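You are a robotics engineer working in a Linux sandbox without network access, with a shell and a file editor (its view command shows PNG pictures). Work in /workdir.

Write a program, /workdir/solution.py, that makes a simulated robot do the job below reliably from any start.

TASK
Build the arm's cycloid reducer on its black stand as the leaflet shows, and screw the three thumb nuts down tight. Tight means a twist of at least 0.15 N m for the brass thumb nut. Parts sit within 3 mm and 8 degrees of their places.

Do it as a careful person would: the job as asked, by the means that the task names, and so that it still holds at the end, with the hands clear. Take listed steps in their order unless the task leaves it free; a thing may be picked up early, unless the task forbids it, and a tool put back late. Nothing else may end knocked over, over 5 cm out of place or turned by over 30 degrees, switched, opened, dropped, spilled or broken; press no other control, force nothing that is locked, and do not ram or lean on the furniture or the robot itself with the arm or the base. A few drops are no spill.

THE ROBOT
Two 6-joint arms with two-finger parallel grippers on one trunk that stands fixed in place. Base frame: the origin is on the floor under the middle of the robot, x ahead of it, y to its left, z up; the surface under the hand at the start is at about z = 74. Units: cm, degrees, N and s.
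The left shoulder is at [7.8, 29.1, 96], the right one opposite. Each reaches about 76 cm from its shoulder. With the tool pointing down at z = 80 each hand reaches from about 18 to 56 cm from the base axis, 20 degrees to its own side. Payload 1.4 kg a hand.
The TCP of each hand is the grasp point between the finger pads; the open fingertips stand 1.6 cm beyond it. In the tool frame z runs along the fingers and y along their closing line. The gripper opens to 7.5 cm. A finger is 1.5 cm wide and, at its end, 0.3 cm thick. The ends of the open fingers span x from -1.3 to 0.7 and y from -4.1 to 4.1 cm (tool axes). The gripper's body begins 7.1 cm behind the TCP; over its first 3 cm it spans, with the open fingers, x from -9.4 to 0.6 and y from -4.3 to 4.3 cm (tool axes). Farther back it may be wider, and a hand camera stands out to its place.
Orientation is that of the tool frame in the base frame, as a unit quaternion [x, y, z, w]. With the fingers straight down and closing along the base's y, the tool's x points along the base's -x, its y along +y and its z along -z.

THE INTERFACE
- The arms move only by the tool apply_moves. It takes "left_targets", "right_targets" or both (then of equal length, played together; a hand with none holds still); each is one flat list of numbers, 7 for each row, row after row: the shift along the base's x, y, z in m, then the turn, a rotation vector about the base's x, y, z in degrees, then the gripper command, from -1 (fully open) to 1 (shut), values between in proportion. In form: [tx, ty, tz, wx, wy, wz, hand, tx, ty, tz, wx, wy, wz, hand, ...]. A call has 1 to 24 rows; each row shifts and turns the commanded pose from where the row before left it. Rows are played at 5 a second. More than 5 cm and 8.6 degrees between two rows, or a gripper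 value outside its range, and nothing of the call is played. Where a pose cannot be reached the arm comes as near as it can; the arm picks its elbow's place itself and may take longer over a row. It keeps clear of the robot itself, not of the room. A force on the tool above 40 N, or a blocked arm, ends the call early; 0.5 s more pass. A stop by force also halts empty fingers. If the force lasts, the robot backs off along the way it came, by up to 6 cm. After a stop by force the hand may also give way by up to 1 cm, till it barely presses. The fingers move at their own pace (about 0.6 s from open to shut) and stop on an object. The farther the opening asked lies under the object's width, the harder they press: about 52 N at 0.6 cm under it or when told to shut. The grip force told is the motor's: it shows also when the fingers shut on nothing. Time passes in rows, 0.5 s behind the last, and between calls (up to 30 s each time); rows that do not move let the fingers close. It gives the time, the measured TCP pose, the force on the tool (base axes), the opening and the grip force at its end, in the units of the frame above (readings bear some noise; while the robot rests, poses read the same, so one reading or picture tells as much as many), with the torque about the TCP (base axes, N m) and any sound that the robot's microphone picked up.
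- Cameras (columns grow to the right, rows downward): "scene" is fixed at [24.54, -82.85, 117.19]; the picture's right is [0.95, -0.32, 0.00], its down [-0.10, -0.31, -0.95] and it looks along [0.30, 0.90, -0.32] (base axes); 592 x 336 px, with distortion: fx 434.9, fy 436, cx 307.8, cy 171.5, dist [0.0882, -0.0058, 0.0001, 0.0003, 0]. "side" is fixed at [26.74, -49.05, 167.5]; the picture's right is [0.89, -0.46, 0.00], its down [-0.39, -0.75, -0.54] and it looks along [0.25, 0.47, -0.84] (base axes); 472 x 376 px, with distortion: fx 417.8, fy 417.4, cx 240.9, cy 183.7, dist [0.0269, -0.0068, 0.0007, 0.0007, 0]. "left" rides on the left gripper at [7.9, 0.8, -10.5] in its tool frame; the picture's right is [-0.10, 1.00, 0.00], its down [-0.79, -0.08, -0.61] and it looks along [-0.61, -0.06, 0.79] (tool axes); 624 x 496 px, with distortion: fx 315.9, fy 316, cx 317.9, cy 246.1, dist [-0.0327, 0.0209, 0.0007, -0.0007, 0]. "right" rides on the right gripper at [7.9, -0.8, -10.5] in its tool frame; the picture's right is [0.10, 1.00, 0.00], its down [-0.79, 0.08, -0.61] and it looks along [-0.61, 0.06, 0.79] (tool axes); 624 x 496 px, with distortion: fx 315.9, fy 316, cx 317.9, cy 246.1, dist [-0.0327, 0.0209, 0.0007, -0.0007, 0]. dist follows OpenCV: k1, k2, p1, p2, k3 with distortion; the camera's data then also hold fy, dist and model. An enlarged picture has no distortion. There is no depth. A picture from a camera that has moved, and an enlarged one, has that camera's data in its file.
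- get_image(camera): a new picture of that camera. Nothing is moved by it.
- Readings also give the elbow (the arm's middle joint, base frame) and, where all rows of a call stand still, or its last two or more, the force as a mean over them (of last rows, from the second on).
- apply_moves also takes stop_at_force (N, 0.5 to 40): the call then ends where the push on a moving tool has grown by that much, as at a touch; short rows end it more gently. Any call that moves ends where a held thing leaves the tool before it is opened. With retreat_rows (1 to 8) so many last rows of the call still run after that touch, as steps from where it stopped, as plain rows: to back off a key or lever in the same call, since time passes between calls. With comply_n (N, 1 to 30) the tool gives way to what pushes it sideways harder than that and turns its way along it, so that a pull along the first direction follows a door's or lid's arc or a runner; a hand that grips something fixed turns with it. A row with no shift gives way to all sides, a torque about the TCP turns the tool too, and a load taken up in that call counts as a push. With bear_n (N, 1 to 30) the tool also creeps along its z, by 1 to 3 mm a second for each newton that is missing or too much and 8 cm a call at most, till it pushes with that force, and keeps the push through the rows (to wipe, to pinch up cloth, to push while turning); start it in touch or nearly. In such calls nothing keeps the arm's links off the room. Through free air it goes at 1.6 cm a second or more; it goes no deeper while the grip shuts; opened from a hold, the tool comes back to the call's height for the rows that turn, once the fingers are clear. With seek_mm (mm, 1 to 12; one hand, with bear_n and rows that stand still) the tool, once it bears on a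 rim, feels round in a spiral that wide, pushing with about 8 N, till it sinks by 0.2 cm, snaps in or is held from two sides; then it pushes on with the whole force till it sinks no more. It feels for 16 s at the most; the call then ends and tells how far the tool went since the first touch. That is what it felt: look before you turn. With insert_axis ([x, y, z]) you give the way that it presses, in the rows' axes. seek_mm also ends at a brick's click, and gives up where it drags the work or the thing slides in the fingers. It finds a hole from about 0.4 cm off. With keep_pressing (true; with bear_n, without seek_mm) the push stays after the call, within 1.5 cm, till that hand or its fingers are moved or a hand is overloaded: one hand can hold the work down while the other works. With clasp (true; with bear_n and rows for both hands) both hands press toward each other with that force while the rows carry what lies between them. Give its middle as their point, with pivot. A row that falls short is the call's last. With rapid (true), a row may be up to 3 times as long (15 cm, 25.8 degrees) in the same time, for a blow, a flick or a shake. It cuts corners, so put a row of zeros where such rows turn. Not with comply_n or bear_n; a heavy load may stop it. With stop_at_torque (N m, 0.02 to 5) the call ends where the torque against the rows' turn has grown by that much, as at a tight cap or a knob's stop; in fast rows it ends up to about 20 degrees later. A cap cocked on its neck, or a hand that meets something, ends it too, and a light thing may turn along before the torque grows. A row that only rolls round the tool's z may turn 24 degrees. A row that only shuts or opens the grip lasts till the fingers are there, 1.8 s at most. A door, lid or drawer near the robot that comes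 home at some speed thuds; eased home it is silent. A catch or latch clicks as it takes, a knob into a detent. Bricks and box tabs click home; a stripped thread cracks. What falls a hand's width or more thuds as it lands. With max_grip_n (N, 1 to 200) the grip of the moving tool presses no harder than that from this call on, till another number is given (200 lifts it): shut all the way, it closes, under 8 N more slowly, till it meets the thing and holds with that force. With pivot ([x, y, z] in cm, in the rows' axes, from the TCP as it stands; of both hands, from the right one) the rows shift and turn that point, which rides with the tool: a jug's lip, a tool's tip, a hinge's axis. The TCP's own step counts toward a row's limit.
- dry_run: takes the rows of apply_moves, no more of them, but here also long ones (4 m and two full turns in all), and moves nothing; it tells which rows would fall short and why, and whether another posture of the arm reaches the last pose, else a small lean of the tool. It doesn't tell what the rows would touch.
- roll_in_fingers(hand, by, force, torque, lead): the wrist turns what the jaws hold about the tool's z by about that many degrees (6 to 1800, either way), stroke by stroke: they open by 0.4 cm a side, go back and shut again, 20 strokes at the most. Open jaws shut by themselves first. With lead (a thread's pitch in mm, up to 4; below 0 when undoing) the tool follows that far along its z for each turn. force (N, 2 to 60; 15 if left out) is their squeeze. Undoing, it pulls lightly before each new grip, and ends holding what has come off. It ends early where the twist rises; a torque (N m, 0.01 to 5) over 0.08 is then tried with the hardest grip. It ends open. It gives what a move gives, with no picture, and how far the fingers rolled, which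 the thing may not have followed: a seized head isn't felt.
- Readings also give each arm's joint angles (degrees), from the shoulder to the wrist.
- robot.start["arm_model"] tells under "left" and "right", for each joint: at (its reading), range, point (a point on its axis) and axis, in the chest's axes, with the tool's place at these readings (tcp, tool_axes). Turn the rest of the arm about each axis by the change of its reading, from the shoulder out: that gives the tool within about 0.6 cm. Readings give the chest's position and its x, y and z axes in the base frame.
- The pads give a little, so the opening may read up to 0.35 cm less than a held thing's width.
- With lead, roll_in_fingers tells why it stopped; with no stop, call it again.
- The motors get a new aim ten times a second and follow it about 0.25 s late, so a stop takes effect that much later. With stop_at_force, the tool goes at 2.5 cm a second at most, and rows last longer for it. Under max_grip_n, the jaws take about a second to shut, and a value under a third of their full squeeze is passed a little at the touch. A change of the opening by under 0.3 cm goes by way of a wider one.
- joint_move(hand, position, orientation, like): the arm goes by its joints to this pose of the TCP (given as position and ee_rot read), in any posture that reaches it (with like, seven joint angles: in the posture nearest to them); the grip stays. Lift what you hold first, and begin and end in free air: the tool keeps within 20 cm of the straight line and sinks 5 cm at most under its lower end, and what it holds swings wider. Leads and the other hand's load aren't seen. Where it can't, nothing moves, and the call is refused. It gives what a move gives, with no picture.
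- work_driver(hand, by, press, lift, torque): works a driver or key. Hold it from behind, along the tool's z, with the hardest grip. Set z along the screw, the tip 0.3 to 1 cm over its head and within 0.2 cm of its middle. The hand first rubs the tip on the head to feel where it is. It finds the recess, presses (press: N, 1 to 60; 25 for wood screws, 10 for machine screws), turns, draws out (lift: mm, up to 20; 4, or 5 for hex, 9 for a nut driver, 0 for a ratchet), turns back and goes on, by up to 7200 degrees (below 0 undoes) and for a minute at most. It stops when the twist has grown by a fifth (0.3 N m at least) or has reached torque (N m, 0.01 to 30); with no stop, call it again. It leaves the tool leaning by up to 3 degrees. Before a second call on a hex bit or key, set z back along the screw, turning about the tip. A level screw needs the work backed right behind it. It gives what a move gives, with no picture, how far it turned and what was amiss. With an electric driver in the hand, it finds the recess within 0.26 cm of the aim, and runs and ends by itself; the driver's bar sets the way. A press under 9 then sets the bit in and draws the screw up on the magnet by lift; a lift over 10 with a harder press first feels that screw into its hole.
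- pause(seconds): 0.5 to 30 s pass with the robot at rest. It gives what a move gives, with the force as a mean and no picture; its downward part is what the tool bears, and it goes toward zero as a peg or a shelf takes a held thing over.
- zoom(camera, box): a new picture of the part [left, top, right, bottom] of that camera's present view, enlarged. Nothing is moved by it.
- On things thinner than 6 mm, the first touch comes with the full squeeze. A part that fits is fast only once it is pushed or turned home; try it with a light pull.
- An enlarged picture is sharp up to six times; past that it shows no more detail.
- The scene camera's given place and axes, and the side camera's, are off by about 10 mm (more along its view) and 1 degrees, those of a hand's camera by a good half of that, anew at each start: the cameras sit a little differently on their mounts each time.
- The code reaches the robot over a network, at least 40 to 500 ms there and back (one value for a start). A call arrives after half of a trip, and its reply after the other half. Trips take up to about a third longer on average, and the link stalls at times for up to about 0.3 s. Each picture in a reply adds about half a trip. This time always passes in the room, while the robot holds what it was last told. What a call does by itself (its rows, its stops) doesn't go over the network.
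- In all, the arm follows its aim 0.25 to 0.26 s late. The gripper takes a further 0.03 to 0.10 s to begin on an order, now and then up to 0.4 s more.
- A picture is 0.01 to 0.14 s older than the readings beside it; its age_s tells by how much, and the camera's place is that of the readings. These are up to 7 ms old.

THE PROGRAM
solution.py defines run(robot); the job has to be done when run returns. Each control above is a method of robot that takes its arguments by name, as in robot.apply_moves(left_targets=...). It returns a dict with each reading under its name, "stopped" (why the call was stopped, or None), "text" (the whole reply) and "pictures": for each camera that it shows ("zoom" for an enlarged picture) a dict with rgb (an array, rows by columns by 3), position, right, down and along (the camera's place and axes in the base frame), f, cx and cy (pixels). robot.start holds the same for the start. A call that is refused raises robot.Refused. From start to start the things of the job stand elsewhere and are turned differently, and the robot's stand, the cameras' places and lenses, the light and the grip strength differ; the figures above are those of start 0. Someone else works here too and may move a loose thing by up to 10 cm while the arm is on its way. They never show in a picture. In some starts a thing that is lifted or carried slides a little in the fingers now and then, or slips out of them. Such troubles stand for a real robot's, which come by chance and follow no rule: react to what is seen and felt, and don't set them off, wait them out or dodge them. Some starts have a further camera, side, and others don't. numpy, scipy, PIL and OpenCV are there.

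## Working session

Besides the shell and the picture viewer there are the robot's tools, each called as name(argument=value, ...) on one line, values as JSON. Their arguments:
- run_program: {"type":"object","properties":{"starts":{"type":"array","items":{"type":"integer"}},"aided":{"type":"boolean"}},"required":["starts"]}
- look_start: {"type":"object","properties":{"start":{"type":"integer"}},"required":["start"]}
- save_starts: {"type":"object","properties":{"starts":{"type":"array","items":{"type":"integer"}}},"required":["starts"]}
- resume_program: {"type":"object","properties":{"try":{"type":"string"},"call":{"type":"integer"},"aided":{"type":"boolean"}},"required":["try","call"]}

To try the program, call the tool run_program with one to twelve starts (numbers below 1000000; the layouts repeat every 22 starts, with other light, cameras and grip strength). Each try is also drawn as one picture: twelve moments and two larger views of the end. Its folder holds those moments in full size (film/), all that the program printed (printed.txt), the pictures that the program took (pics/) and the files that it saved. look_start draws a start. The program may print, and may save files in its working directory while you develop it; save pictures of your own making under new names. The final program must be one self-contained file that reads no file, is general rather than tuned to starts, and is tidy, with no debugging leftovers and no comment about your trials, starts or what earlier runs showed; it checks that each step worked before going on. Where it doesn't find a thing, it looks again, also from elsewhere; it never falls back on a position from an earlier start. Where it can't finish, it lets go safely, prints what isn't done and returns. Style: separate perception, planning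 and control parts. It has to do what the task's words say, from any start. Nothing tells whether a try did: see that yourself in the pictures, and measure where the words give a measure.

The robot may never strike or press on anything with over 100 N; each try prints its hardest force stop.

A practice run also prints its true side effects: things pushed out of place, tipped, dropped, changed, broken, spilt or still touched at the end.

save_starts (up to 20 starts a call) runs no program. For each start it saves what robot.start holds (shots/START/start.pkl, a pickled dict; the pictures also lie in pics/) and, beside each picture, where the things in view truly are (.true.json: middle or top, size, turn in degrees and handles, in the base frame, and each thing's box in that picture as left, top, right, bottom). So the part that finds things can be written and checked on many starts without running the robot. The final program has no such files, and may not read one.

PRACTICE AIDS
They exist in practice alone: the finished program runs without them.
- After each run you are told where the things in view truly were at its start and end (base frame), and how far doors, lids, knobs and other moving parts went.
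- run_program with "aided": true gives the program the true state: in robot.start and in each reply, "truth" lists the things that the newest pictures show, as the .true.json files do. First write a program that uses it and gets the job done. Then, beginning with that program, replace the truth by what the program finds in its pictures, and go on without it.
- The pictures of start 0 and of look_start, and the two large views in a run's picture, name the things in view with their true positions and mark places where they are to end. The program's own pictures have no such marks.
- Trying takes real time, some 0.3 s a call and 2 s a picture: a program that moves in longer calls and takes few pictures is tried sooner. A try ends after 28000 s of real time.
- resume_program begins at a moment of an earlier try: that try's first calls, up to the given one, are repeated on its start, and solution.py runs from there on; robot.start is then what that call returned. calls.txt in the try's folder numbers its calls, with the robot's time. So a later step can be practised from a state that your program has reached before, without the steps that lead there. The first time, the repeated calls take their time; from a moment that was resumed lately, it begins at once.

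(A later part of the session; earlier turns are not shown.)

```bash
cd /workdir; cat src/50_arm.py; ./nv.sh 040_start83 'cam|pushed|prod|flange' 200 | tail -40; echo; ./nv.sh 040_start78 'cam|pushed|prod|flange' 200 | tail -30
```

```text
# ======================================================================================
# Control
# ======================================================================================

class Arm:
    """Moves one arm. Its joints are soft and stick, so each command leads the joint by its friction."""

    FRICTION = DEG * np.array([0.28, 0.85, 0.6, 0.53, 0.44, 0.38])
    STIFFNESS = 100 * np.array([80, 80, 80, 20, 10, 10])
    WRIST = np.array([0, 0, 0, 1, 1, 1])

    def __init__(self, robot, hand):
        self.robot, self.hand = robot, hand
        self.model = ArmModel(hand)
        self.kinematics = self.model.kinematics
        self._read(robot.start)
        self.steady()
        self.opening = WIDEST
        self.drift = DEG * np.array([0, 0, 0, 0.15, 0, 0])
        self.load = None
        self.told_mounts = []

    @property
    def tool(self):
        return self.model.tool(self.joints)

    @property
    def held(self):
        """The pose of the part in the fingers."""
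        return self.tool @ self.load.frame

    @property
    def holding(self):
        return self.gap > self.opening + 0.25

    @property
    def fingers(self):
        return finger_shape(max(self.gap, self.load.kind.width) if self.load else self.gap), self.tool

    def _read(self, reply):
        self.told = pose(Rotation.from_quat(reply[self.hand + "_ee_rot"]).as_matrix(), reply[self.hand + "_position"])
        self._match(self.kinematics.from_reading(reply[self.hand + "_joint angles"]), self.told, 0.0005)
        self.gap = reply[self.hand + "_finger_gap"]
        self.force = np.array(reply.get(self.hand + "_mean force", reply[self.hand + "_force"]))  #dev
        self.torque = np.array(reply[self.hand + "_ft_torque"])

    def _match(self, joints, told, doubt):
        """Sharpens coarse joint angles by the tool's pose as the robot tells it."""
        tool = self.kinematics.forward(joints)
        weights = np.repeat([200, 1000], 3)
        miss = weights * np.r_[told[:3, 3] - tool[:3, 3], turn_vector(told @ inverse(tool))]
        jacobian = weights[:, None] * self.kinematics.jacobian(joints, tool[:3, 3])
        self.joints = joints + np.linalg.solve(jacobian.T @ jacobian + np.eye(6) / doubt ** 2, jacobian.T @ miss)

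    def _rows(self, commands, openings):
        """The robot's rows for a list of joint commands, rounded as it rounds them."""
        rows = []
        for joints, opening in zip(commands, openings):
            goal = self.kinematics.forward(np.clip(joints, *self.kinematics.limits.T))
            shift, spin = goal[:3, 3] - self.aim[:3, 3], turn_vector(goal @ inverse(self.aim)) / DEG
            count = int(max(length(shift) / 4.95, length(spin) / 8.5)) + 1
            shift, spin = (shift / count).round(2), (spin / count).round(2)
            self.aim = pose(turn(spin * count * DEG) @ self.aim[:3, :3], self.aim[:3, 3] + shift * count)
            rows += [[*shift / 100, *spin, np.clip(1 - 2 * opening / WIDEST, -1, 1)]] * count
        return np.array(rows)

    def play(self, commands, openings=None):
        openings = np.broadcast_to(self.opening if openings is None else openings, len(commands))
        if not np.isfinite(commands).all():
            raise Setback("a pose is out of reach")
        if self.load and self.load.kind is COVER:
            commands = [joints - self.sag(joints) for joints in commands]
        rows = self._rows(commands, openings)
        for chunk in np.array_split(rows, -(-len(rows) // 24)):
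            reply = self.robot.apply_moves(**{self.hand + "_targets": chunk.ravel().tolist()})
            self.opening = (1 - chunk[-1, 6]) * WIDEST / 2
            self._read(reply)
            trouble = reply["stopped"] or next((key for key in reply if "out of reach" in key), None)
            if trouble:
                note("STOPPED", reply["text"])  #dev
                raise Setback(trouble)

    def steady(self):
        """Commands the present pose outright: rows are relative, and a stop leaves it unknown how far they got."""
        self.aim, self.aim_known = self.told, True
        try:
            self._read(self.robot.joint_move(hand=self.hand, position=self.aim[:3, 3].tolist(),
                                             orientation=Rotation.from_matrix(self.aim[:3, :3]).as_quat().tolist()))
        except self.robot.Refused:
            self.aim_known = False

    def led(self, path):
        """The commands under which the joints follow a path in spite of their friction."""
        lead, commands = np.zeros(6), []
        for before, after in zip([self.joints, *path], path):
            lead = np.clip(lead + (after - before) / (0.06 * DEG), -1, 1)
            commands.append(after + lead * self.FRICTION)
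        return np.array(commands)

    def glide(self, legs, opening=None, pace=1.0):
        """Follows legs of joint angles; the fingers take the new opening once they are on their way."""
        if not all(np.isfinite(leg).all() for leg in legs):
            raise Setback("a pose is out of reach")
        path, ends = [self.joints], []
        for leg in legs:
            path += list(paced(self.kinematics, np.vstack([path[-1], leg]), pace))
            ends.append(len(path) - 1)
        path += path[-1:] * int(min(np.ptp(stretch(path)), stretch(path[-1]), 12))
        openings = np.full(len(path), self.opening if opening is None else opening)
        openings[:ends[0] + 1 if len(legs) > 1 else 0] = self.opening
        self.play(self.led(path[1:] + path[-1:]), openings)
        miss = path[-1] - self.joints  #dev
        note("  glide", self.hand, len(path), "miss", miss / DEG, self.tool[:3, 3] - self.model.tool(path[-1])[:3, 3], "F", self.force)  #dev
        if self.aim_known and np.abs(self.joints - path[-1]).max() > 7 * DEG:
            raise Setback("the arm did not follow")

    def move(self, tool, pace=0.5):
        """Goes straight to a pose nearby."""
        start = self.tool
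        self.glide([np.array([self.model.joints(between(start, tool, share)) for share in (0.25, 0.5, 0.75, 1)])],
                   pace=pace)

    def reach(self, tool):
        """Goes straight to a pose nearby, and again while it is off; tells whether it got there."""
        for ease in (1, 1, 1, 1.6, 2, 2.4, 2.4):
            miss = tool[:3, 3] - self.tool[:3, 3]
            if abs(miss[2] + 0.05) > 0.12 * ease or length(miss) > 0.25 * ease:
                self.move(shifted(tool, 0.1 * EZ * (miss[2] < -1)))
        return length(tool[:3, 3] - self.tool[:3, 3]) < 0.6

    def sweep(self, tools):
        self.glide([np.array([self.model.joints(tool) for tool in tools])], pace=1.25)

    def travel(self, obstacles, tool, opening=None):
        """Goes over the obstacles to a pose in free air."""
        goal = self.model.joints(tool)
        if self.kinematics.room(goal) < 0:
            raise Setback("a pose is out of reach")
        points = np.vstack([hand_points(gap, self.model.mount)[0] for gap in (self.gap, opening or self.gap)])
        if self.load:
            points = np.vstack([points, carry(self.load.frame, self.load.kind.shape.points[::3])])
        self.glide(route(self.model, obstacles, self.joints, goal, points, 2.6 if self.load else 1.8), opening)
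        if not self.aim_known:
            self.steady()

    def wiggle(self, point, shift, yaw):
        """Shifts and turns a point of the hand by a little with the wrist, which a fading shake frees of friction."""
        jacobian = self.model.jacobian(self.joints, point)[:, 3:]
        effect = np.vstack([self.landing(point) @ jacobian[:3], jacobian[5]])
        goal = self.joints + np.r_[0, 0, 0, np.linalg.solve(effect, [*shift, yaw])]
        shakes = np.r_[np.linspace(2, 0.8, 5) * (-1) ** np.arange(5), 0]
        change = goal - self.joints  #dev
        self.play(goal - self.drift + np.outer(shakes, self.WRIST * self.FRICTION))
        self.drift += 0.35 * self.WRIST * (self.joints - goal).clip(-0.3 * DEG, 0.3 * DEG)
        note("  wiggle", change[3:] / DEG, "miss", (goal - self.joints) / DEG, "drift", self.drift / DEG)  #dev

    def landing(self, point):
        """The matrix that takes a point's offset from a target to where it lands when the shoulder sinks."""
        way = self.model.jacobian(self.joints, point)[:3, 1]
        return np.c_[np.eye(2), -way[:2] / way[2]]

    def sink(self, point, depth):
        """Lowers a point of the hand with the shoulder alone, so that the other joints stay put."""
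        angle = -depth / self.model.jacobian(self.joints, point)[2, 1]
        angles = np.linspace(0.7 * self.FRICTION[1], 1.05 * self.FRICTION[1] + angle, 4)
        self.play(self.joints + np.outer(angles, np.eye(6)[1]))

    def strain(self, joints, point, force):
        """How far the commands must lie beyond the joints for a point of the hand to press down."""
        return -force * self.model.jacobian(joints, point)[2] / self.STIFFNESS

    def sag(self, joints):
        """How far the joints give under the cover, the only part heavy enough to matter."""
        return self.strain(joints, carry(self.model.tool(joints), self.load.centre), 1.3) * (1, 1, 1, 2.4, 1, 1)

    def press(self, point, tool, force):
        """Goes straight to a pose and presses down with that force on what the hand meets there."""
        start = self.tool
        shares = np.r_[np.linspace(0, 1, int(length((tool - start)[:3, 3]) / 0.6) + 3)[1:], 1]
        path = np.array([self.model.joints(between(start, tool, share)) for share in shares])
        commands = self.led(path) + np.outer(shares ** 4, self.strain(self.joints, point, force))
        self.play(commands)
        note("  press", force, "miss", self.tool[:3, 3] - tool[:3, 3], "F", self.force, "lag", (commands[-1] - self.joints) / DEG)  #dev

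    def drag(self, tools, force):
        """Goes slowly through some poses while the fingertips press down with that force."""
        waypoints = [self.model.joints(tool) for tool in tools]
        if not np.isfinite(waypoints).all():
            raise Setback("a pose is out of reach")
        path = paced(self.kinematics, np.array([self.joints] + waypoints), 0.15)
        strains = [self.strain(joints, carry(self.model.tool(joints), FINGERTIP[0]), force) for joints in path]
        self.play(self.led(path) + strains)

    def rub(self, point, force, ways):
        """Eases off, then presses a point of the hand down while the wrist shifts and turns it, row by row."""
        jacobian = self.model.jacobian(self.joints, point)
        effect = np.vstack([jacobian[:2, 3:], jacobian[5, 3:]])
        changes = np.c_[np.zeros((len(ways), 3)), np.linalg.solve(effect, ways.T).T]
        lead = np.clip(changes / (0.05 * DEG), -1, 1) * self.FRICTION
        push = np.eye(6)[1] * self.FRICTION + self.strain(self.joints, point, force)
        start = self.tool  #dev
        self.play(self.joints + changes + lead + np.outer(np.minimum(np.arange(len(ways)) / 3, 1), push))
        note("  jiggle", force, np.abs(ways[:, 0]).max(), "went", carry(self.tool @ inverse(start), point) - point, turn_vector(self.tool @ inverse(start)) / DEG, "F", self.force)  #dev

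    def jiggle(self, point, force, radius, twist=0.0):
        """Presses down while the wrist circles and twists, so that a caught part works itself in."""
        phases = np.arange(15) * 2 * np.pi / 4.6
        swell = np.sin(np.linspace(0.2, np.pi, len(phases))) ** 0.7
        ways = np.c_[radius * np.cos(phases), radius * np.sin(phases), twist * np.sin(phases / 2)]
        self.rub(point, force, ways * swell[:, None])

    def grip(self, opening):
        self.play([self.joints] * 3, opening)

    def picture(self, centre, zoom):
        """An enlarged part of the hand camera's view."""
        half = LENS[2] / (2 * np.clip(zoom, 1, 6))
        centre = np.clip(centre, half, LENS[2] - half)
        box = np.r_[centre - half, centre + half].tolist()
        picture = self.robot.zoom(camera=self.hand, box=box)["pictures"]["zoom"]
        axes = Rotation.from_matrix(np.c_[picture["right"], picture["down"], picture["along"]]).as_matrix()
        told, nominal = pose(axes, picture["position"]), self.kinematics.mount
        self.told_mounts.append(difference(self.kinematics.forward(self.joints) @ nominal, told))
        self._match(self.joints, told @ inverse(nudged(nominal, np.median(self.told_mounts, 0))), 0.003)
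        return picture

    def look(self, points, margin=0.0):
        """A view that holds the points and a margin round them."""
        local = carry(inverse(self.model.camera(self.joints)), np.atleast_2d(points))
        pixels = np.vstack([(local[:, :2] + side * margin) / local[:, 2:] for side in (-1, 1)]) * LENS[0] + LENS[1]
        low, high = pixels.min(0).clip(0, LENS[2]), pixels.max(0).clip(0, LENS[2])
        picture = self.picture((low + high) / 2, (LENS[2] / np.maximum(high - low, 1)).min())
        return View(picture, self.model.camera(self.joints))


p28 t151 scan (42.8 24.4 74) [[lobed disc (55.25 24.69 73.74) .77 False] [eccentric cam (36.66 28.47 73.99) .85 False]]
p29 t156 scan (32.4 30.4 74) [[eccentric cam (36.68 28.77 73.78) .83 False] [output flange (30.95 32.80 73.91) .67 False]]
p32 t174 scan (68.4 -10 74) [[bronze roller (65.27 -8.68 73.77) .77 False] [white spacer (65.56 -3.87 73.84) .72 False] [white spacer (61.53 -11.28 73.90) .70 False] [bronze roller (86.09 -21.81 73.87
p34 t184 plan eccentric cam [[left 2.24 False] [None 70 False] [right inf False]] [[left 0] [right .12]]
p35 t202 inspect eccentric cam .71 0 (36.49 28.20 73.93) (-.16 -.74)
p35 t202 pick eccentric cam left moved (-.17 -.27 0) -.06 joints (-5.78 28.87 33.18 26.23 -7.52 66.23) 33.58 
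p36 t209 load eccentric cam .82 0 (.13 .01 -.12) (-.01 .03 -.38)
p37 t216 line eccentric cam gap 1.39 miss (.36 -.40) twist (-.28 -.07 -.17)
p38 t218 line eccentric cam gap .32 miss (.13 -.13) twist (-.12 -.22 -.06)
p39 t221 line eccentric cam gap .19 miss (.06 -.05) twist (.03 -.10 .19)
p41 t240 fitted eccentric cam .78 0 (0 .01 -.02) (.02 .04 -.07) (-.21 -.19)
p119 t658 cam -4.13 .65 (-.02 -.03 .04)
p119 t658 prod right 0 17
p120 t679 pushed (.23 -.11 0) (2.8 3.8 3.7)
p123 t692 cam 1.98 .62 (0 .05 -.04)
p123 t692 plan output flange [[left .85 False] [right 8.48 False] [None 70 False]] [[left .16] [right .16]]
p124 t699 inspect output flange .78 0 (30.93 32.69 73.97) (.41 -.87)
p124 t699 pick output flange left moved (.01 -.10 0) 0 joints (.70 6.28 61.76 2.50 19.22 -50.35) 61.71 
p125 t706 load output flange .75 0 (.21 .01 -.12) (-4.79 -.01 -9.26)
p126 t711 line output flange gap 1.14 miss (.57 -.30) twist (-.18 -.84 .32)
p127 t713 line output flange gap -.06 miss (.18 -.17) twist (-.55 -.73 -.04)
p128 t717 line output flange gap .06 miss (.27 -.01) twist (-.10 -.87 .18)
p129 t719 line output flange gap .02 miss (.21 -.02) twist (-.16 -.70 .16)
p130 t723 line output flange gap .18 miss (.16 -.11) twist (-.29 -.47 -.04)
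p131 t726 line output flange gap .10 miss (.16 -.11) twist (-.26 -.44 -.16)
p132 t728 line output flange gap .12 miss (.08 -.04) twist (-.14 -.28 .05)
p134 t748 fitted output flange .82 0 (0 0 .03) (-.04 0 .04) (.01 -.05)

p24 t114 scan (29.6 6.8 74) [[eccentric cam (31.25 6.08 73.91) .81 False] [white spacer (32.70 1.90 74.19) .59 False] [bronze roller (35.58 15.93 73.93) .61 False] [eccentric cam (23.25 24.77 73.86) .
p27 t131 scan (66.4 9.6 74) [[output flange (75.20 17.28 73.94) .71 False] [brass thumb nut (61.46 12.58 73.97) .67 False] [bronze roller (58.64 6.58 73.93) .69 False] [white spacer (65.46 -.25 74.02)
p38 t231 plan eccentric cam [[left 0 False] [right .51 False] [None 70 False]] [[left 0] [right .23]]
p39 t243 inspect eccentric cam .70 0 (31.10 5.84 74.03) (-.03 .08)
p39 t243 pick eccentric cam left moved (-.13 -.21 0) -.16 joints (-44.65 31.13 27.81 11.76 -.62 -5.37) 27.66 
p40 t247 load eccentric cam .78 0 (.05 .01 -.01) (.01 .08 .39)
p41 t251 line eccentric cam gap 1.45 miss (.47 -.05) twist (-.04 -.39 .58)
p42 t252 line eccentric cam gap .04 miss (.09 -.16) twist (-.36 -.34 -.06)
p43 t255 line eccentric cam gap .45 miss (-.06 0) twist (.11 .05 -.02)
p45 t268 fitted eccentric cam .83 0 (.05 0 -.02) (.04 -.02 -.06) (-.45 .26)
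p122 t592 cam -2.41 .62 (-.04 -.08 .12)
p122 t592 plan output flange [[left 5.10 True] [left 5.13 True] [left 7.03 True]] [[left .16] [right .22]]
p123 t598 inspect output flange .56 0 (75.64 17.65 74.34) (-.59 .09)
p123 t598 pick output flange left moved (.52 .42 0) 0 joints (-11.56 72.49 -37.39 -10.06 -3.19 1.90) -40.34 
p124 t607 load output flange .51 0 (-.1 -.01 .09) (.19 .06 -.11)
p124 t617 plan output flange [[left .32 False] [None 70 False] [right inf False]] [[left .16] [right .22]]
p125 t620 inspect output flange .72 0 (47.69 35.75 73.83) (.31 -.29)
p125 t620 pick output flange left moved (-.1 .02 0) 0 joints (5.87 31.79 23.71 1.40 .99 -4.83) 24.07 
p126 t625 load output flange .65 0 (0 0 .02) (6.88 .01 12.49)
p127 t629 line output flange gap 1.43 miss (.65 -.53) twist (-.55 -1.05 -.28)
p128 t630 line output flange gap .07 miss (.25 -.21) twist (-.53 -.99 .11)
p129 t632 line output flange gap .04 miss (.22 -.09) twist (-.26 -.89 .03)
p130 t635 line output flange gap -.02 miss (.11 -.16) twist (-.39 -.52 -.35)
p131 t637 line output flange gap .27 miss (.29 .04) twist (-.04 -.72 .30)
p132 t639 line output flange gap .15 miss (.21 -.08) twist (-.34 -.49 .08)
p133 t641 line output flange gap .17 miss (.15 -.03) twist (-.25 -.36 .14)
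p135 t670 fitted output flange .77 0 (0 0 .02) (.01 0 -.02) (-.09 .06)
```

```bash
cd /workdir; cat src/36_detect.py | sed -n '/^class Scene/,$p'; grep -n "def open_seats" -A45 src/40_plan.py; grep -n "def plan_prod" -B6 -A28 src/40_plan.py
```

```text
class Scene:
    """All that is known of the table: the stand, the parts on and around it, and the ground between them."""
    barred, strewn = np.False_, False  #dev

    def __init__(self):
        self.stand = None
        self.disc_yaw = np.pi - CAM_YAW / DISC.fold  # in mesh with the pins
        self.fitted, self.loose, self.doubtful = [], [], []
        self.strewn = False  # whether a part may have been left or lost on the stand
        self.shunned = []  # orientations of the hand in which the present step has failed
        self.chart = Chart((-20, -100), (110, 100), 0.4)
        self.seen, self.searched, self.bare, self.covered = np.zeros((4,) + self.chart.places.shape[:2], bool)
        self.barred = np.zeros_like(self.seen)  # where the arm has failed to look
        self.map_ground()

    def assembly(self, *without):
        """The stand's shape with the parts that are on it; their poses are in the stand's frame."""
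        shape = stand_shape()
        for part in self.fitted:
            if part not in without:
                shape.add(part.kind.shape, part.frame, edges=part.kind not in GEAR)
        return shape

    def turn_disc(self, yaw):
        """Notes how the disc is turned on the stand."""
        self.disc_yaw = yaw
        for part in self.fitted:
            if part.kind is DISC:
                part.frame = upright(ECCENTRIC, yaw)

    def seat(self, part):
        self.fitted.append(part)
        self.strewn = False
        self.turn_disc(self.disc_yaw)

    def spare(self, kind):
        return [part for part in self.loose if part.kind is kind]

    def missing(self, kind):
        return kind.count - sum(part.kind is kind for part in self.fitted + self.loose)

    def forget(self, place, radius):
        """Has the table round a place searched anew."""
        self.searched &= length(self.chart.places - place[:2]) > radius
        for part in self.loose:
            if length((part.foot - place)[:2]) < radius:
                part.support = 0.3

    def lose(self, part, radius):
        """Has a part looked for anew."""
        self.loose = [other for other in self.loose if other is not part]
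        self.forget(part.foot, radius)

    def over_stand(self, part):
        return np.abs(carry(inverse(self.stand), part.foot)[:2]).max() < 8.2

    def fixtures(self):
        return [(self.assembly(), self.stand), (Shape().block(box_corners(*BEAM)), np.eye(4))]

    def around(self, part):
        """The things that may hide a loose part."""
        return self.fixtures() + [(other.kind.shape, other.frame) for other in self.loose
                                  if other is not part and length(other.foot - part.foot) < 12]

    def take_in(self, patch, parts):
        """Notes the parts in a patch of the table, and where something else covers it."""
        explained = np.zeros(patch.valid.shape, np.uint8)
        outlines = [carry(self.stand, box_corners((-9.5, -9.5, -PLATE_HEIGHT), (9.5, 9.5, 1)))]
        for part in self.loose + parts:
            rim = (part.kind.radius + 0.5) * toward(np.arange(12) * np.pi / 6)
            outlines.append(carry(part.frame, np.vstack([rim, rim + EZ * part.kind.height])))
        for points in outlines:
            shadow = patch.view.on_level(patch.view.project(points), TABLE)[:, :2]
            if patch.view.sees(points, ()).any():
                cells = ((shadow - patch.chart.low) / patch.chart.cell).clip(-3000, 3000)
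                cv2.fillConvexPoly(explained, cv2.convexHull(cells.astype(np.int32)), 1)
        cells = patch.chart.cells(self.chart.places)
        shown = length(patch.chart.places[cells] - self.chart.places) < 0.1
        shown &= patch.view.sees(self.chart.points(TABLE), patch.others)
        self.seen |= shown
        self.searched |= self.chart.share(shown & patch.view.sees(self.chart.points(TABLE + 2.5), ()), 0, 1.6) > 0.97
        bare = shown & (patch.chart.share(patch.masks["table"], 0, 0.3)[cells] > 0.8)
        self.bare |= bare
        self.covered |= shown & ~patch.masks["table"][cells] & (explained[cells] == 0)
        for cover in (part for part in parts if part.kind is COVER):  # its clear plate would pass for a tray
            self.covered &= length(self.chart.places - cover.foot[:2]) > COVER.radius + 1.5
        self.map_ground()
        empty = self.chart.share(bare, 0, 2) > 0.98
        tray = self.chart.share(self.ground > TABLE, 1.5, 3) > 0.3
        for part in parts:
            part.settle(patch.view.eye, TABLE + TRAY_HEIGHT * tray[self.chart.cells(part.foot)])
        known = [part for part in self.loose + self.doubtful if not empty[self.chart.cells(part.foot)]]
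        parts = distinct(parts + known)
        self.doubtful = [part for part in parts if self.beyond[self.chart.cells(part.foot)]]
        self.loose = [part for part in parts if part not in self.doubtful]

    def map_ground(self):
        """Sets the ground's height. An island in the bare table is flat like a tray; what lies beyond may be tall."""
        def opened(mask, radius):
            return cv2.morphologyEx(mask.astype(np.uint8), cv2.MORPH_OPEN, self.chart.annulus(0, radius))

        distances = length(self.chart.places) - (50 if self.stand is None else length(self.stand[:2, 3]))
        unknown = ~self.seen & (distances > 15)
        _, labels = cv2.connectedComponents(opened((self.seen & ~self.bare & (distances > 0)) | unknown, 5.5))
        self.beyond = (self.chart.share(labels == labels[-1, -1], 0, 2) > 0.01) & ~self.bare
        covered = opened((self.covered & ~self.bare) | unknown, 0.9)
        depth = cv2.distanceTransform(self.beyond.astype(np.uint8), cv2.DIST_L2, 3) * self.chart.cell
        self.ground = TABLE + np.where(self.beyond & ((covered > 0) | (depth > 5)),
                                       np.minimum(6 + 2 * depth, 28), covered * TRAY_HEIGHT)


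30:def open_seats(scene):
31-    """The seats that are still empty, in the leaflet's order.
32-
33-    The rollers begin where they turn the disc into mesh most easily; the studs are taken from the far side.
34-    """
35-    pins = sorted(PINS, key=lambda pin: abs(abs(wrap(heading(pin) - CAM_YAW)) - 62 * DEG))
36-    studs = sorted(STUDS, key=lambda stud: -length(carry(scene.stand, stud)))
37-    seats = [Seat(CAM, ECCENTRIC, CAM_YAW, SPIGOT_TOP, 0.1),
38-             Seat(SMALL_BEARING, ECCENTRIC, 0, CAM.height, 0.07),
39-             Seat(DISC, ECCENTRIC, scene.disc_yaw, SMALL_BEARING.height, 0.09, release=0.4),
40-             *(Seat(ROLLER, pin, 0, PIN_TOP, 0.1, release=0.55) for pin in pins),
41-             Seat(FLANGE, 0.265 * EZ, scene.disc_yaw, 1.565, 0.11),
42-             Seat(LARGE_BEARING, 1.4 * EZ, 0, 4.565, 0.12, release=1.6),
43-             *(Seat(SPACER, stud, 0, STUD_TOP, 0.11) for stud in studs),
44-             Seat(COVER, SPACER.height * EZ, 0, STUD_TOP, 0.11),
45-             *(Seat(NUT, stud + THREAD_START * EZ, 0, STUD_TOP, 0.09) for stud in studs)]
46-    return [seat for seat in seats
47-            if not any(part.kind is seat.kind and length(part.foot - seat.frame[:3, 3]) < 1 for part in scene.fitted)]
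48-
49-
50-class Obstacles:
51-    """What the hand has to keep off: upright boxes with rounded corners, on a map of the ground's height."""
52-
53-    def __init__(self, scene, *without):
54-        self.chart, self.ground, self.shunned = scene.chart, scene.ground, scene.shunned
55-        boxes = [(*BEAM.mean(0)[:2], 0, *(BEAM[1] - BEAM[0])[:2] / 2 - 0.5, 0.5, BEAM[1, 2])]
56-        boxes += [(6, y, 0, 0, 0, 6, 100) for y in (30, -30)]
57-        shape = Shape()
58-        if scene.stand is not None:
59-            shape.add(scene.assembly(*without), scene.stand, edges=False)
60-            boxes += [(*scene.stand[:2, 3], heading(scene.stand[:, 0]), half, half, 0.5, top)
61-                      for half, top in ((7.4, TABLE + PLATE_HEIGHT), (8.2, TABLE + 0.7))]
62-        for part in scene.loose:
63-            if part not in without and part.lying:
64-                boxes.append((*part.foot[:2], part.yaw, part.kind.height / 2 - 0.3, part.kind.radius - 0.3, 0.3,
65-                              part.foot[2] + 2 * part.kind.radius))
66-            elif part not in without:
67-                shape.add(part.kind.shape, upright(part.foot, part.yaw), edges=False)
68-        columns = np.unique(shape.tubes[:, [0, 1, 3, 5]], axis=0)
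69-        self.boxes = np.array(boxes + [(x, y, 0, 0, 0, radius, top) for x, y, radius, top in columns])
70-
71-    def _near(self, points, reach):
72-        """For each box, the points within reach of it, how far beside it they are and how far above."""
73-        low, high = points.min(0) - reach, points.max(0) + reach
74-        for x, y, yaw, half_x, half_y, radius, top in self.boxes:
75-            size = np.hypot(half_x, half_y) + radius
443-    note("best turn", costs.min() / len(frames))  #dev
444-    if not np.isfinite(costs.min()):
445-        raise Setback("the place is out of reach with this grasp")
446-    return turns[costs.argmin()]
447-
448-
449:def plan_prod(models, scene):
450-    """The hand, and its pose on the stand, that best sets the fingertips in two holes across the fitted disc."""
451-    tools = []
452-    for step, tilt in itertools.product(range(2 * DISC.fold), (30 * DEG, 38 * DEG)):
453-        yaw = scene.disc_yaw + step * np.pi / DISC.fold
454-        axes, chord = hand_axes(yaw, tilt), ECCENTRIC - 0.446 * (-1) ** step * toward(yaw)
455-        tools.append(pose(axes, chord + (DISC.height - 0.35) * EZ - axes @ FINGERTIP[0]))
456-    hovering = scene.stand @ upright(0.8 * EZ) @ tools
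457-    costs = {hand: posture_costs(model, hovering, Obstacles(scene), PROD_GAP) for hand, model in models.items()}
458-    hand = min(costs, key=lambda hand: costs[hand].min())
459-    note("prod", hand, costs[hand].min(), costs[hand].argmin())  #dev
460-    return hand, tools[costs[hand].argmin()]
461-
462-
463-def plan_stroke(models, scene, nut):
464-    """The hand and the run of tool poses, about the origin, that best turn a nut clockwise on its stud."""
465-    seated, options = Part(NUT, scene.stand @ upright(np.r_[nut.foot[:2], THREAD_END])), []
466-    for hand, model in models.items():
467-        costs = grasp_costs(model, seated, Obstacles(scene, nut), opening_for(NUT))
468-        gains = np.where(costs < 6, 4.5 - costs, -1000)
469-        totals = np.cumsum([np.roll(gains, step, 1) for step in range(24)], 0)
470-        steps, tilt, first = lowest(-totals)
471-        options.append((totals.max(), hand, upright(-seated.foot) @ grasps(seated)[tilt, first - np.arange(steps + 1)]))
472-        note("stroke", hand, totals.max(), steps, TILTS[tilt] / DEG)  #dev
473-    return max(options, key=lambda option: option[0])[1:]
474-
475-
476-def viewpoint(model, obstacles, target, distance, tilt=5 * DEG, swing=0.0, roll=0.0):
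477-    """Cost and tool pose of a view of the target over the fingers, as near to the wish as the arm allows."""
```

```bash
cd /workdir; ls runs/040_start83 | head -30; cat runs/040_start83/printed.txt | tail -40; sed -n '/prod right/,/fitted output flange/p' runs/040_start83/notes.txt | cut -c1-220 | grep -v glide
```

```text
calls.txt
film
film.png
fits.pkl
lib_used.txt
log.pkl
notes.txt
pics
printed.txt
solution.py
state_101.pkl
state_132.pkl
state_149.pkl
state_168.pkl
state_187.pkl
state_210.pkl
state_235.pkl
state_259.pkl
state_280.pkl
state_303.pkl
state_326.pkl
state_375.pkl
state_395.pkl
state_420.pkl
state_439.pkl
state_468.pkl
state_487.pkl
state_506.pkl
state_629.pkl
state_663.pkl
DONE
c331 p119 t658 prod right 0.004 17
c337 p120 t676   press 2 miss (-0.24 -0.056 -0.161) F (-1 -0.8 3.2) lag (0.207 1.756 0.511 0.39 0.19 0.122)
c338 p120 t679 pushed (0.238 -0.112 0.009) (2.8 3.8 3.7)
c340 p121 t682 face left 3.332 (47.829 5.353 80.199)
c344 p123 t692 cam 1.981 0.620 (0.003 0.055 -0.041)
c344 p123 t692 plan output flange [[left 0.854 False] [right 8.480 False] [None 70 False]] [[left 0.164] [right 0.166]]
c346 p124 t699 inspect output flange 0.781 0 (30.938 32.694 73.977) (0.419 -0.876)
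c346 p124 t699 pick output flange left moved (0.013 -0.108 0) 0.000 joints (0.706 6.283 61.764 2.506 19.22 -50.354) 61.714 
c348 p124 t704 gripped 2.400 (1.256 -0.18 3.704)
c350 p125 t706 load output flange 0.752 0 (0.219 0.019 -0.127) (-4.797 -0.017 -9.26)
c350 p125 t706 best turn 0.116
c352 p126 t711   sight 0.545 0 (-0.147 -0.08 0.073 0 0 0.002) held 0.783 (-0.006 0.022 -0.095) (-0.004 0.179 -0.176)
c352 p126 t711 line output flange gap 1.143 miss (0.572 -0.303) twist (-0.186 -0.84 0.321)
c354 p127 t713   sight 0.568 0 (-0.165 -0.103 0.077 -0.001 -0.001 0.002) held 0.783 (-0.006 0.023 -0.095) (-0.059 -0.548 0.154)
c354 p127 t713 line output flange gap -0.068 miss (0.187 -0.173) twist (-0.557 -0.73 -0.042)
c357 p128 t717   sight 0.642 0 (-0.138 -0.127 0.152 -0.001 -0.001 0.001) held 0.777 (-0.008 0.021 -0.097) (-0.024 -0.487 0.083)
c357 p128 t717 line output flange gap 0.066 miss (0.278 -0.018) twist (-0.106 -0.873 0.183)
c358 p128 t719   wiggle (-0.558 0.38 -0.023) miss (-0.043 -0.037 -0.142 -0.252 0.186 -0.059) drift (0 0 0 0.24 -0.052 0.103)
c359 p129 t719   sight 0.634 0 (-0.1 -0.036 0.106 -0 -0.001 0.003) held 0.768 (-0.01 0.022 -0.095) (-0.022 -0.403 0.02)
c359 p129 t719 line output flange gap 0.024 miss (0.212 -0.029) twist (-0.166 -0.702 0.169)
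c362 p130 t723   sight 0.649 0 (-0.116 -0.067 0.172 -0 -0.002 0.004) held 0.773 (-0.011 0.023 -0.096) (-0.036 -0.111 -0.142)
c362 p130 t723 line output flange gap 0.180 miss (0.16 -0.115) twist (-0.299 -0.472 -0.04)
c363 p130 t726   wiggle (-0.443 -0.039 0.026) miss (0.026 -0.049 -0.261 -0.188 -0.05 0.09) drift (0 0 0 0.306 -0.034 0.071)
c364 p131 t726   sight 0.639 0 (-0.13 -0.08 0.131 -0 -0.001 0.003) held 0.785 (-0.012 0.023 -0.096) (-0.04 -0.324 -0.064)
c364 p131 t726 line output flange gap 0.107 miss (0.16 -0.111) twist (-0.26 -0.446 -0.168)
c365 p131 t728   wiggle (-0.447 -0.067 0.156) miss (-0.021 -0.025 -0.041 -0.117 0.029 0.014) drift (0 0 0 0.347 -0.044 0.067)
c366 p132 t728   sight 0.656 0 (-0.074 0.021 0.123 -0 -0.001 0.005) held 0.786 (-0.012 0.024 -0.095) (-0.051 -0.314 -0.078)
c366 p132 t728 line output flange gap 0.122 miss (0.088 -0.045) twist (-0.149 -0.281 0.058)
c367 p132 t731 sank (-0.022 0.078 -0.248)
c368 p132 t734   jiggle 1.500 0.128 went (0.133 -0.133 -0.462) (-0.213 -0.139 0.471) F (4.6 -2.8 3)
c369 p133 t734   sight 0.648 0 (-0.12 0.008 0.059 0.001 0 0.002) held 0.780 (-0.015 0.023 -0.096) (-0.059 -0.496 -0.05)
c369 p133 t734 sunk 0.682 (0.13 -0.029) F (4.6 -2.8 3)
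c370 p133 t737   press 3 miss (0.021 -0.161 0.606) F (0.8 -0.7 5.7) lag (-0.016 1.164 0.766 0.504 -0.471 0.185)
c371 p133 t741   jiggle 2 0.148 went (0.071 0.12 -0.017) (0.128 0.027 0.392) F (-4 2.7 2.4)
c372 p133 t744   jiggle 3 0.276 went (0 0.118 -0.67) (0.071 0.261 0.698) F (-4 2.1 0.9)
c372 p133 t744 lowered -0.075 0.000
c375 p134 t748 fitted output flange 0.820 0 (-0.001 -0.004 0.031) (-0.041 0.009 0.044) (0.015 -0.059)
```

```bash
cd /workdir; cat t62.py rv.py devrun.py hooks.py; cat sol_whole.py
```

```text
from rv import *
ims=[]
for a in sys.argv[1:]:
    run,ns=a.split(':'); ks={k['n']:k for k in kept(run)}
    ims+=[show(ks[int(n)],.55) for n in ns.split(',')]
save('a',grid(ims,min(4,len(ims))))
"""review of a run's kept views"""
from tune import *
from devrun import thaw
import sys
KN={k.name:k for k in KINDS}
def folder(run): return sorted(glob.glob(f'/workdir/runs/{run}') or glob.glob(f'/workdir/runs/{run}_*') or glob.glob(f'/workdir/runs/{run}*'))[0]
def kept(run,label=None):
    d=folder(run); fs=sorted(glob.glob(d+'/pics/*zoom.png'),key=lambda f:int(os.path.basename(f).split('_')[0])); fs=[f for f in fs if not os.path.basename(f).startswith('000')]; out=[]
    if 'zoom' in pickle.load(open(d+'/log.pkl','rb'))[2].get('pictures',{}): fs=fs[1:]
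    with open(d+'/fits.pkl','rb') as f:
        while True:
            try: n,l,foc,c,cam,items=pickle.load(f)
            except EOFError: break
            if label is None or l.startswith(label): out.append(dict(n=n,label=l,f=foc,cx=c[0],cy=c[1],cam=cam,items=items,file=fs[n-1] if n<=len(fs) else None))
    return out
def vw(k): return View(dict(k,rgb=cv2.imread(k['file'])[...,::-1]),k['cam'])
def shape_of(n):
    if n in KN: return KN[n].shape
    if n.startswith('fingers'): return finger_shape(float(n[7:]))
    return {'stand':stand_shape()}.get(n)
def show(k,size=1.0,marks=True):
    v=vw(k); im=draw(v,[(shape_of(n),f) for n,f in k['items'] if shape_of(n) and marks])[::-1,::-1]
    im=cv2.resize(im,None,fx=size,fy=size,interpolation=cv2.INTER_AREA); cv2.putText(im,'p%d %s'%(k['n'],k['label']),(3,12),0,.4,(255,0,255),1); return im
def state(run,n=-1):
    fs=sorted(glob.glob(folder(run)+'/state_*.pkl'),key=lambda f:int(f.split('_')[-1][:-4])); return thaw(fs[n] if n<1 else folder(run)+'/state_%d.pkl'%n)
if __name__=='__main__':
    run,what=sys.argv[1:3]; size=float(sys.argv[3]) if len(sys.argv)>3 else .5
    ks=list({k['n']:k for k in kept(run) if str(k['n']) in what.split(',')}.values()) if what[0].isdigit() else kept(run,what)
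    save('a',grid([show(k,size,len(sys.argv)<5) for k in ks],min(len(ks),int(2.6/size))))
"""development driver: logging robot, checkpoints"""
import os; os.environ['OPENBLAS_NUM_THREADS']='1'
import sys, time, pickle, io, traceback, shutil, glob
import lib, numpy as np
class Rec:
    def __init__(s,robot,n=0):
        s._r=robot; s.start=robot.start; s.Refused=robot.Refused; s._f=open('log.pkl','wb'); s.n=n; s.pics=0; s.time=robot.start.get('time',0)
        s._log('start',{},robot.start,0)
    def _log(s,name,kw,r,dt):
        r=dict(r); r['pictures']={c:{k:v for k,v in p.items() if k!='rgb'} for c,p in r.get('pictures',{}).items()}
        pickle.dump((name,kw,r,dt),s._f); s._f.flush()
    def __getattr__(s,name):
        f=getattr(s._r,name)
        def g(**kw):
            if s.__dict__.get('limit') and time.time()>s.limit: raise SystemExit('time limit')
            t=time.time()
            try: r=f(**kw)
            except s.Refused as e: lib.note('REFUSED',name,e); raise
            s.n+=1; s.time=r.get('time',s.time); s._log(name,kw,r,time.time()-t)
            if r.get('pictures'): s.pics+=1
            for l in r.get('text','').split('\n'):
                if any(w in l for w in ('sound','heard','thud','crack','click')): lib.note('SOUND',l)
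            return r
        return g
class P(pickle.Pickler):
    def persistent_id(s,o):
        if isinstance(o,Rec): return 'robot'
        if isinstance(o,lib.Kind): return o.name
def freeze(job):
    b=io.BytesIO(); P(b).dump(job); return b.getvalue()
def thaw(path,robot=None):
    class U(pickle.Unpickler):
        def persistent_load(s,p): return robot if p=='robot' else {k.name:k for k in lib.KINDS}[p]
    return U(io.BytesIO(pickle.load(open(path,'rb')))).load()
def start_number(): return int(os.getcwd().split('start')[-1].split('_')[0])
def begin(robot,resume=None,limit=None):
    """resume: (run folder prefix, call)"""
    robot=Rec(robot,resume[1] if resume else 0); robot.limit=limit and time.time()+limit
    lib.DEV.update(log=open('notes.txt','w'),robot=robot,freeze=freeze); shutil.copy('/workdir/lib.py','lib_used.txt')
    if resume: return thaw(glob.glob('/workdir/runs/%s*/state_%d.pkl'%resume)[0],robot)
    return lib.Job(robot)
def guarded(f):
    t=time.time()
    try: f()
    except BaseException as e:
        lib.note('EXC',traceback.format_exc()); print('EXC',repr(e)[:200])
    lib.note('real',time.time()-t,'cpu',time.process_time(),'MB',__import__('resource').getrusage(0).ru_maxrss//1024)
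def whole(robot,resume=None,limit=5000,before=None,until=None):
    job=begin(robot,resume,limit)
    def f():
        if before: before(job)
        if until:
            while not until(job): job.persist(job.fit_next); lib.checkpoint(job)
            return
        try: job.work(); print('DONE')
        except lib.Setback: print('NOT DONE',job.undone())
        job.persist(job.withdraw)
    guarded(f)


# ---- development hooks
import os as _os, time as _time, pickle as _pickle
np.set_printoptions(precision=3, suppress=True, linewidth=200)
DEV = {"log": None, "robot": None, "views": 0, "t0": _time.time()}
def _fmt(v):
    if isinstance(v, (float, np.floating)): return "%.3f" % v
    if isinstance(v, (list, tuple)): return "[" + " ".join(map(_fmt, v)) + "]"
    if isinstance(v, np.ndarray): return "(" + " ".join(("%.3f" % x).rstrip("0").rstrip(".") for x in v.ravel()) + ")"
    return str(v)
def note(*values):
    r = DEV["robot"]
    line = ("c%d p%d t%d " % (r.n, r.pics, r.time) if r else "") + " ".join(map(_fmt, values))
    print(line, file=DEV["log"], flush=True)
def keep(view, label, *items):
    """items: (name, frame)"""
    if DEV["log"]:
        with open("fits.pkl", "ab") as f:
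            _pickle.dump((DEV["robot"].pics, label, view.focus, view.centre, view.camera, items), f)
def checkpoint(job):
    if DEV["log"]:
        with open("state_%d.pkl" % DEV["robot"].n, "wb") as f:
            _pickle.dump(DEV["freeze"](job), f)
        note("checkpoint")
import sys; sys.path.insert(0,'/workdir')
from devrun import *
def run(robot): whole(robot,limit=7000)
```

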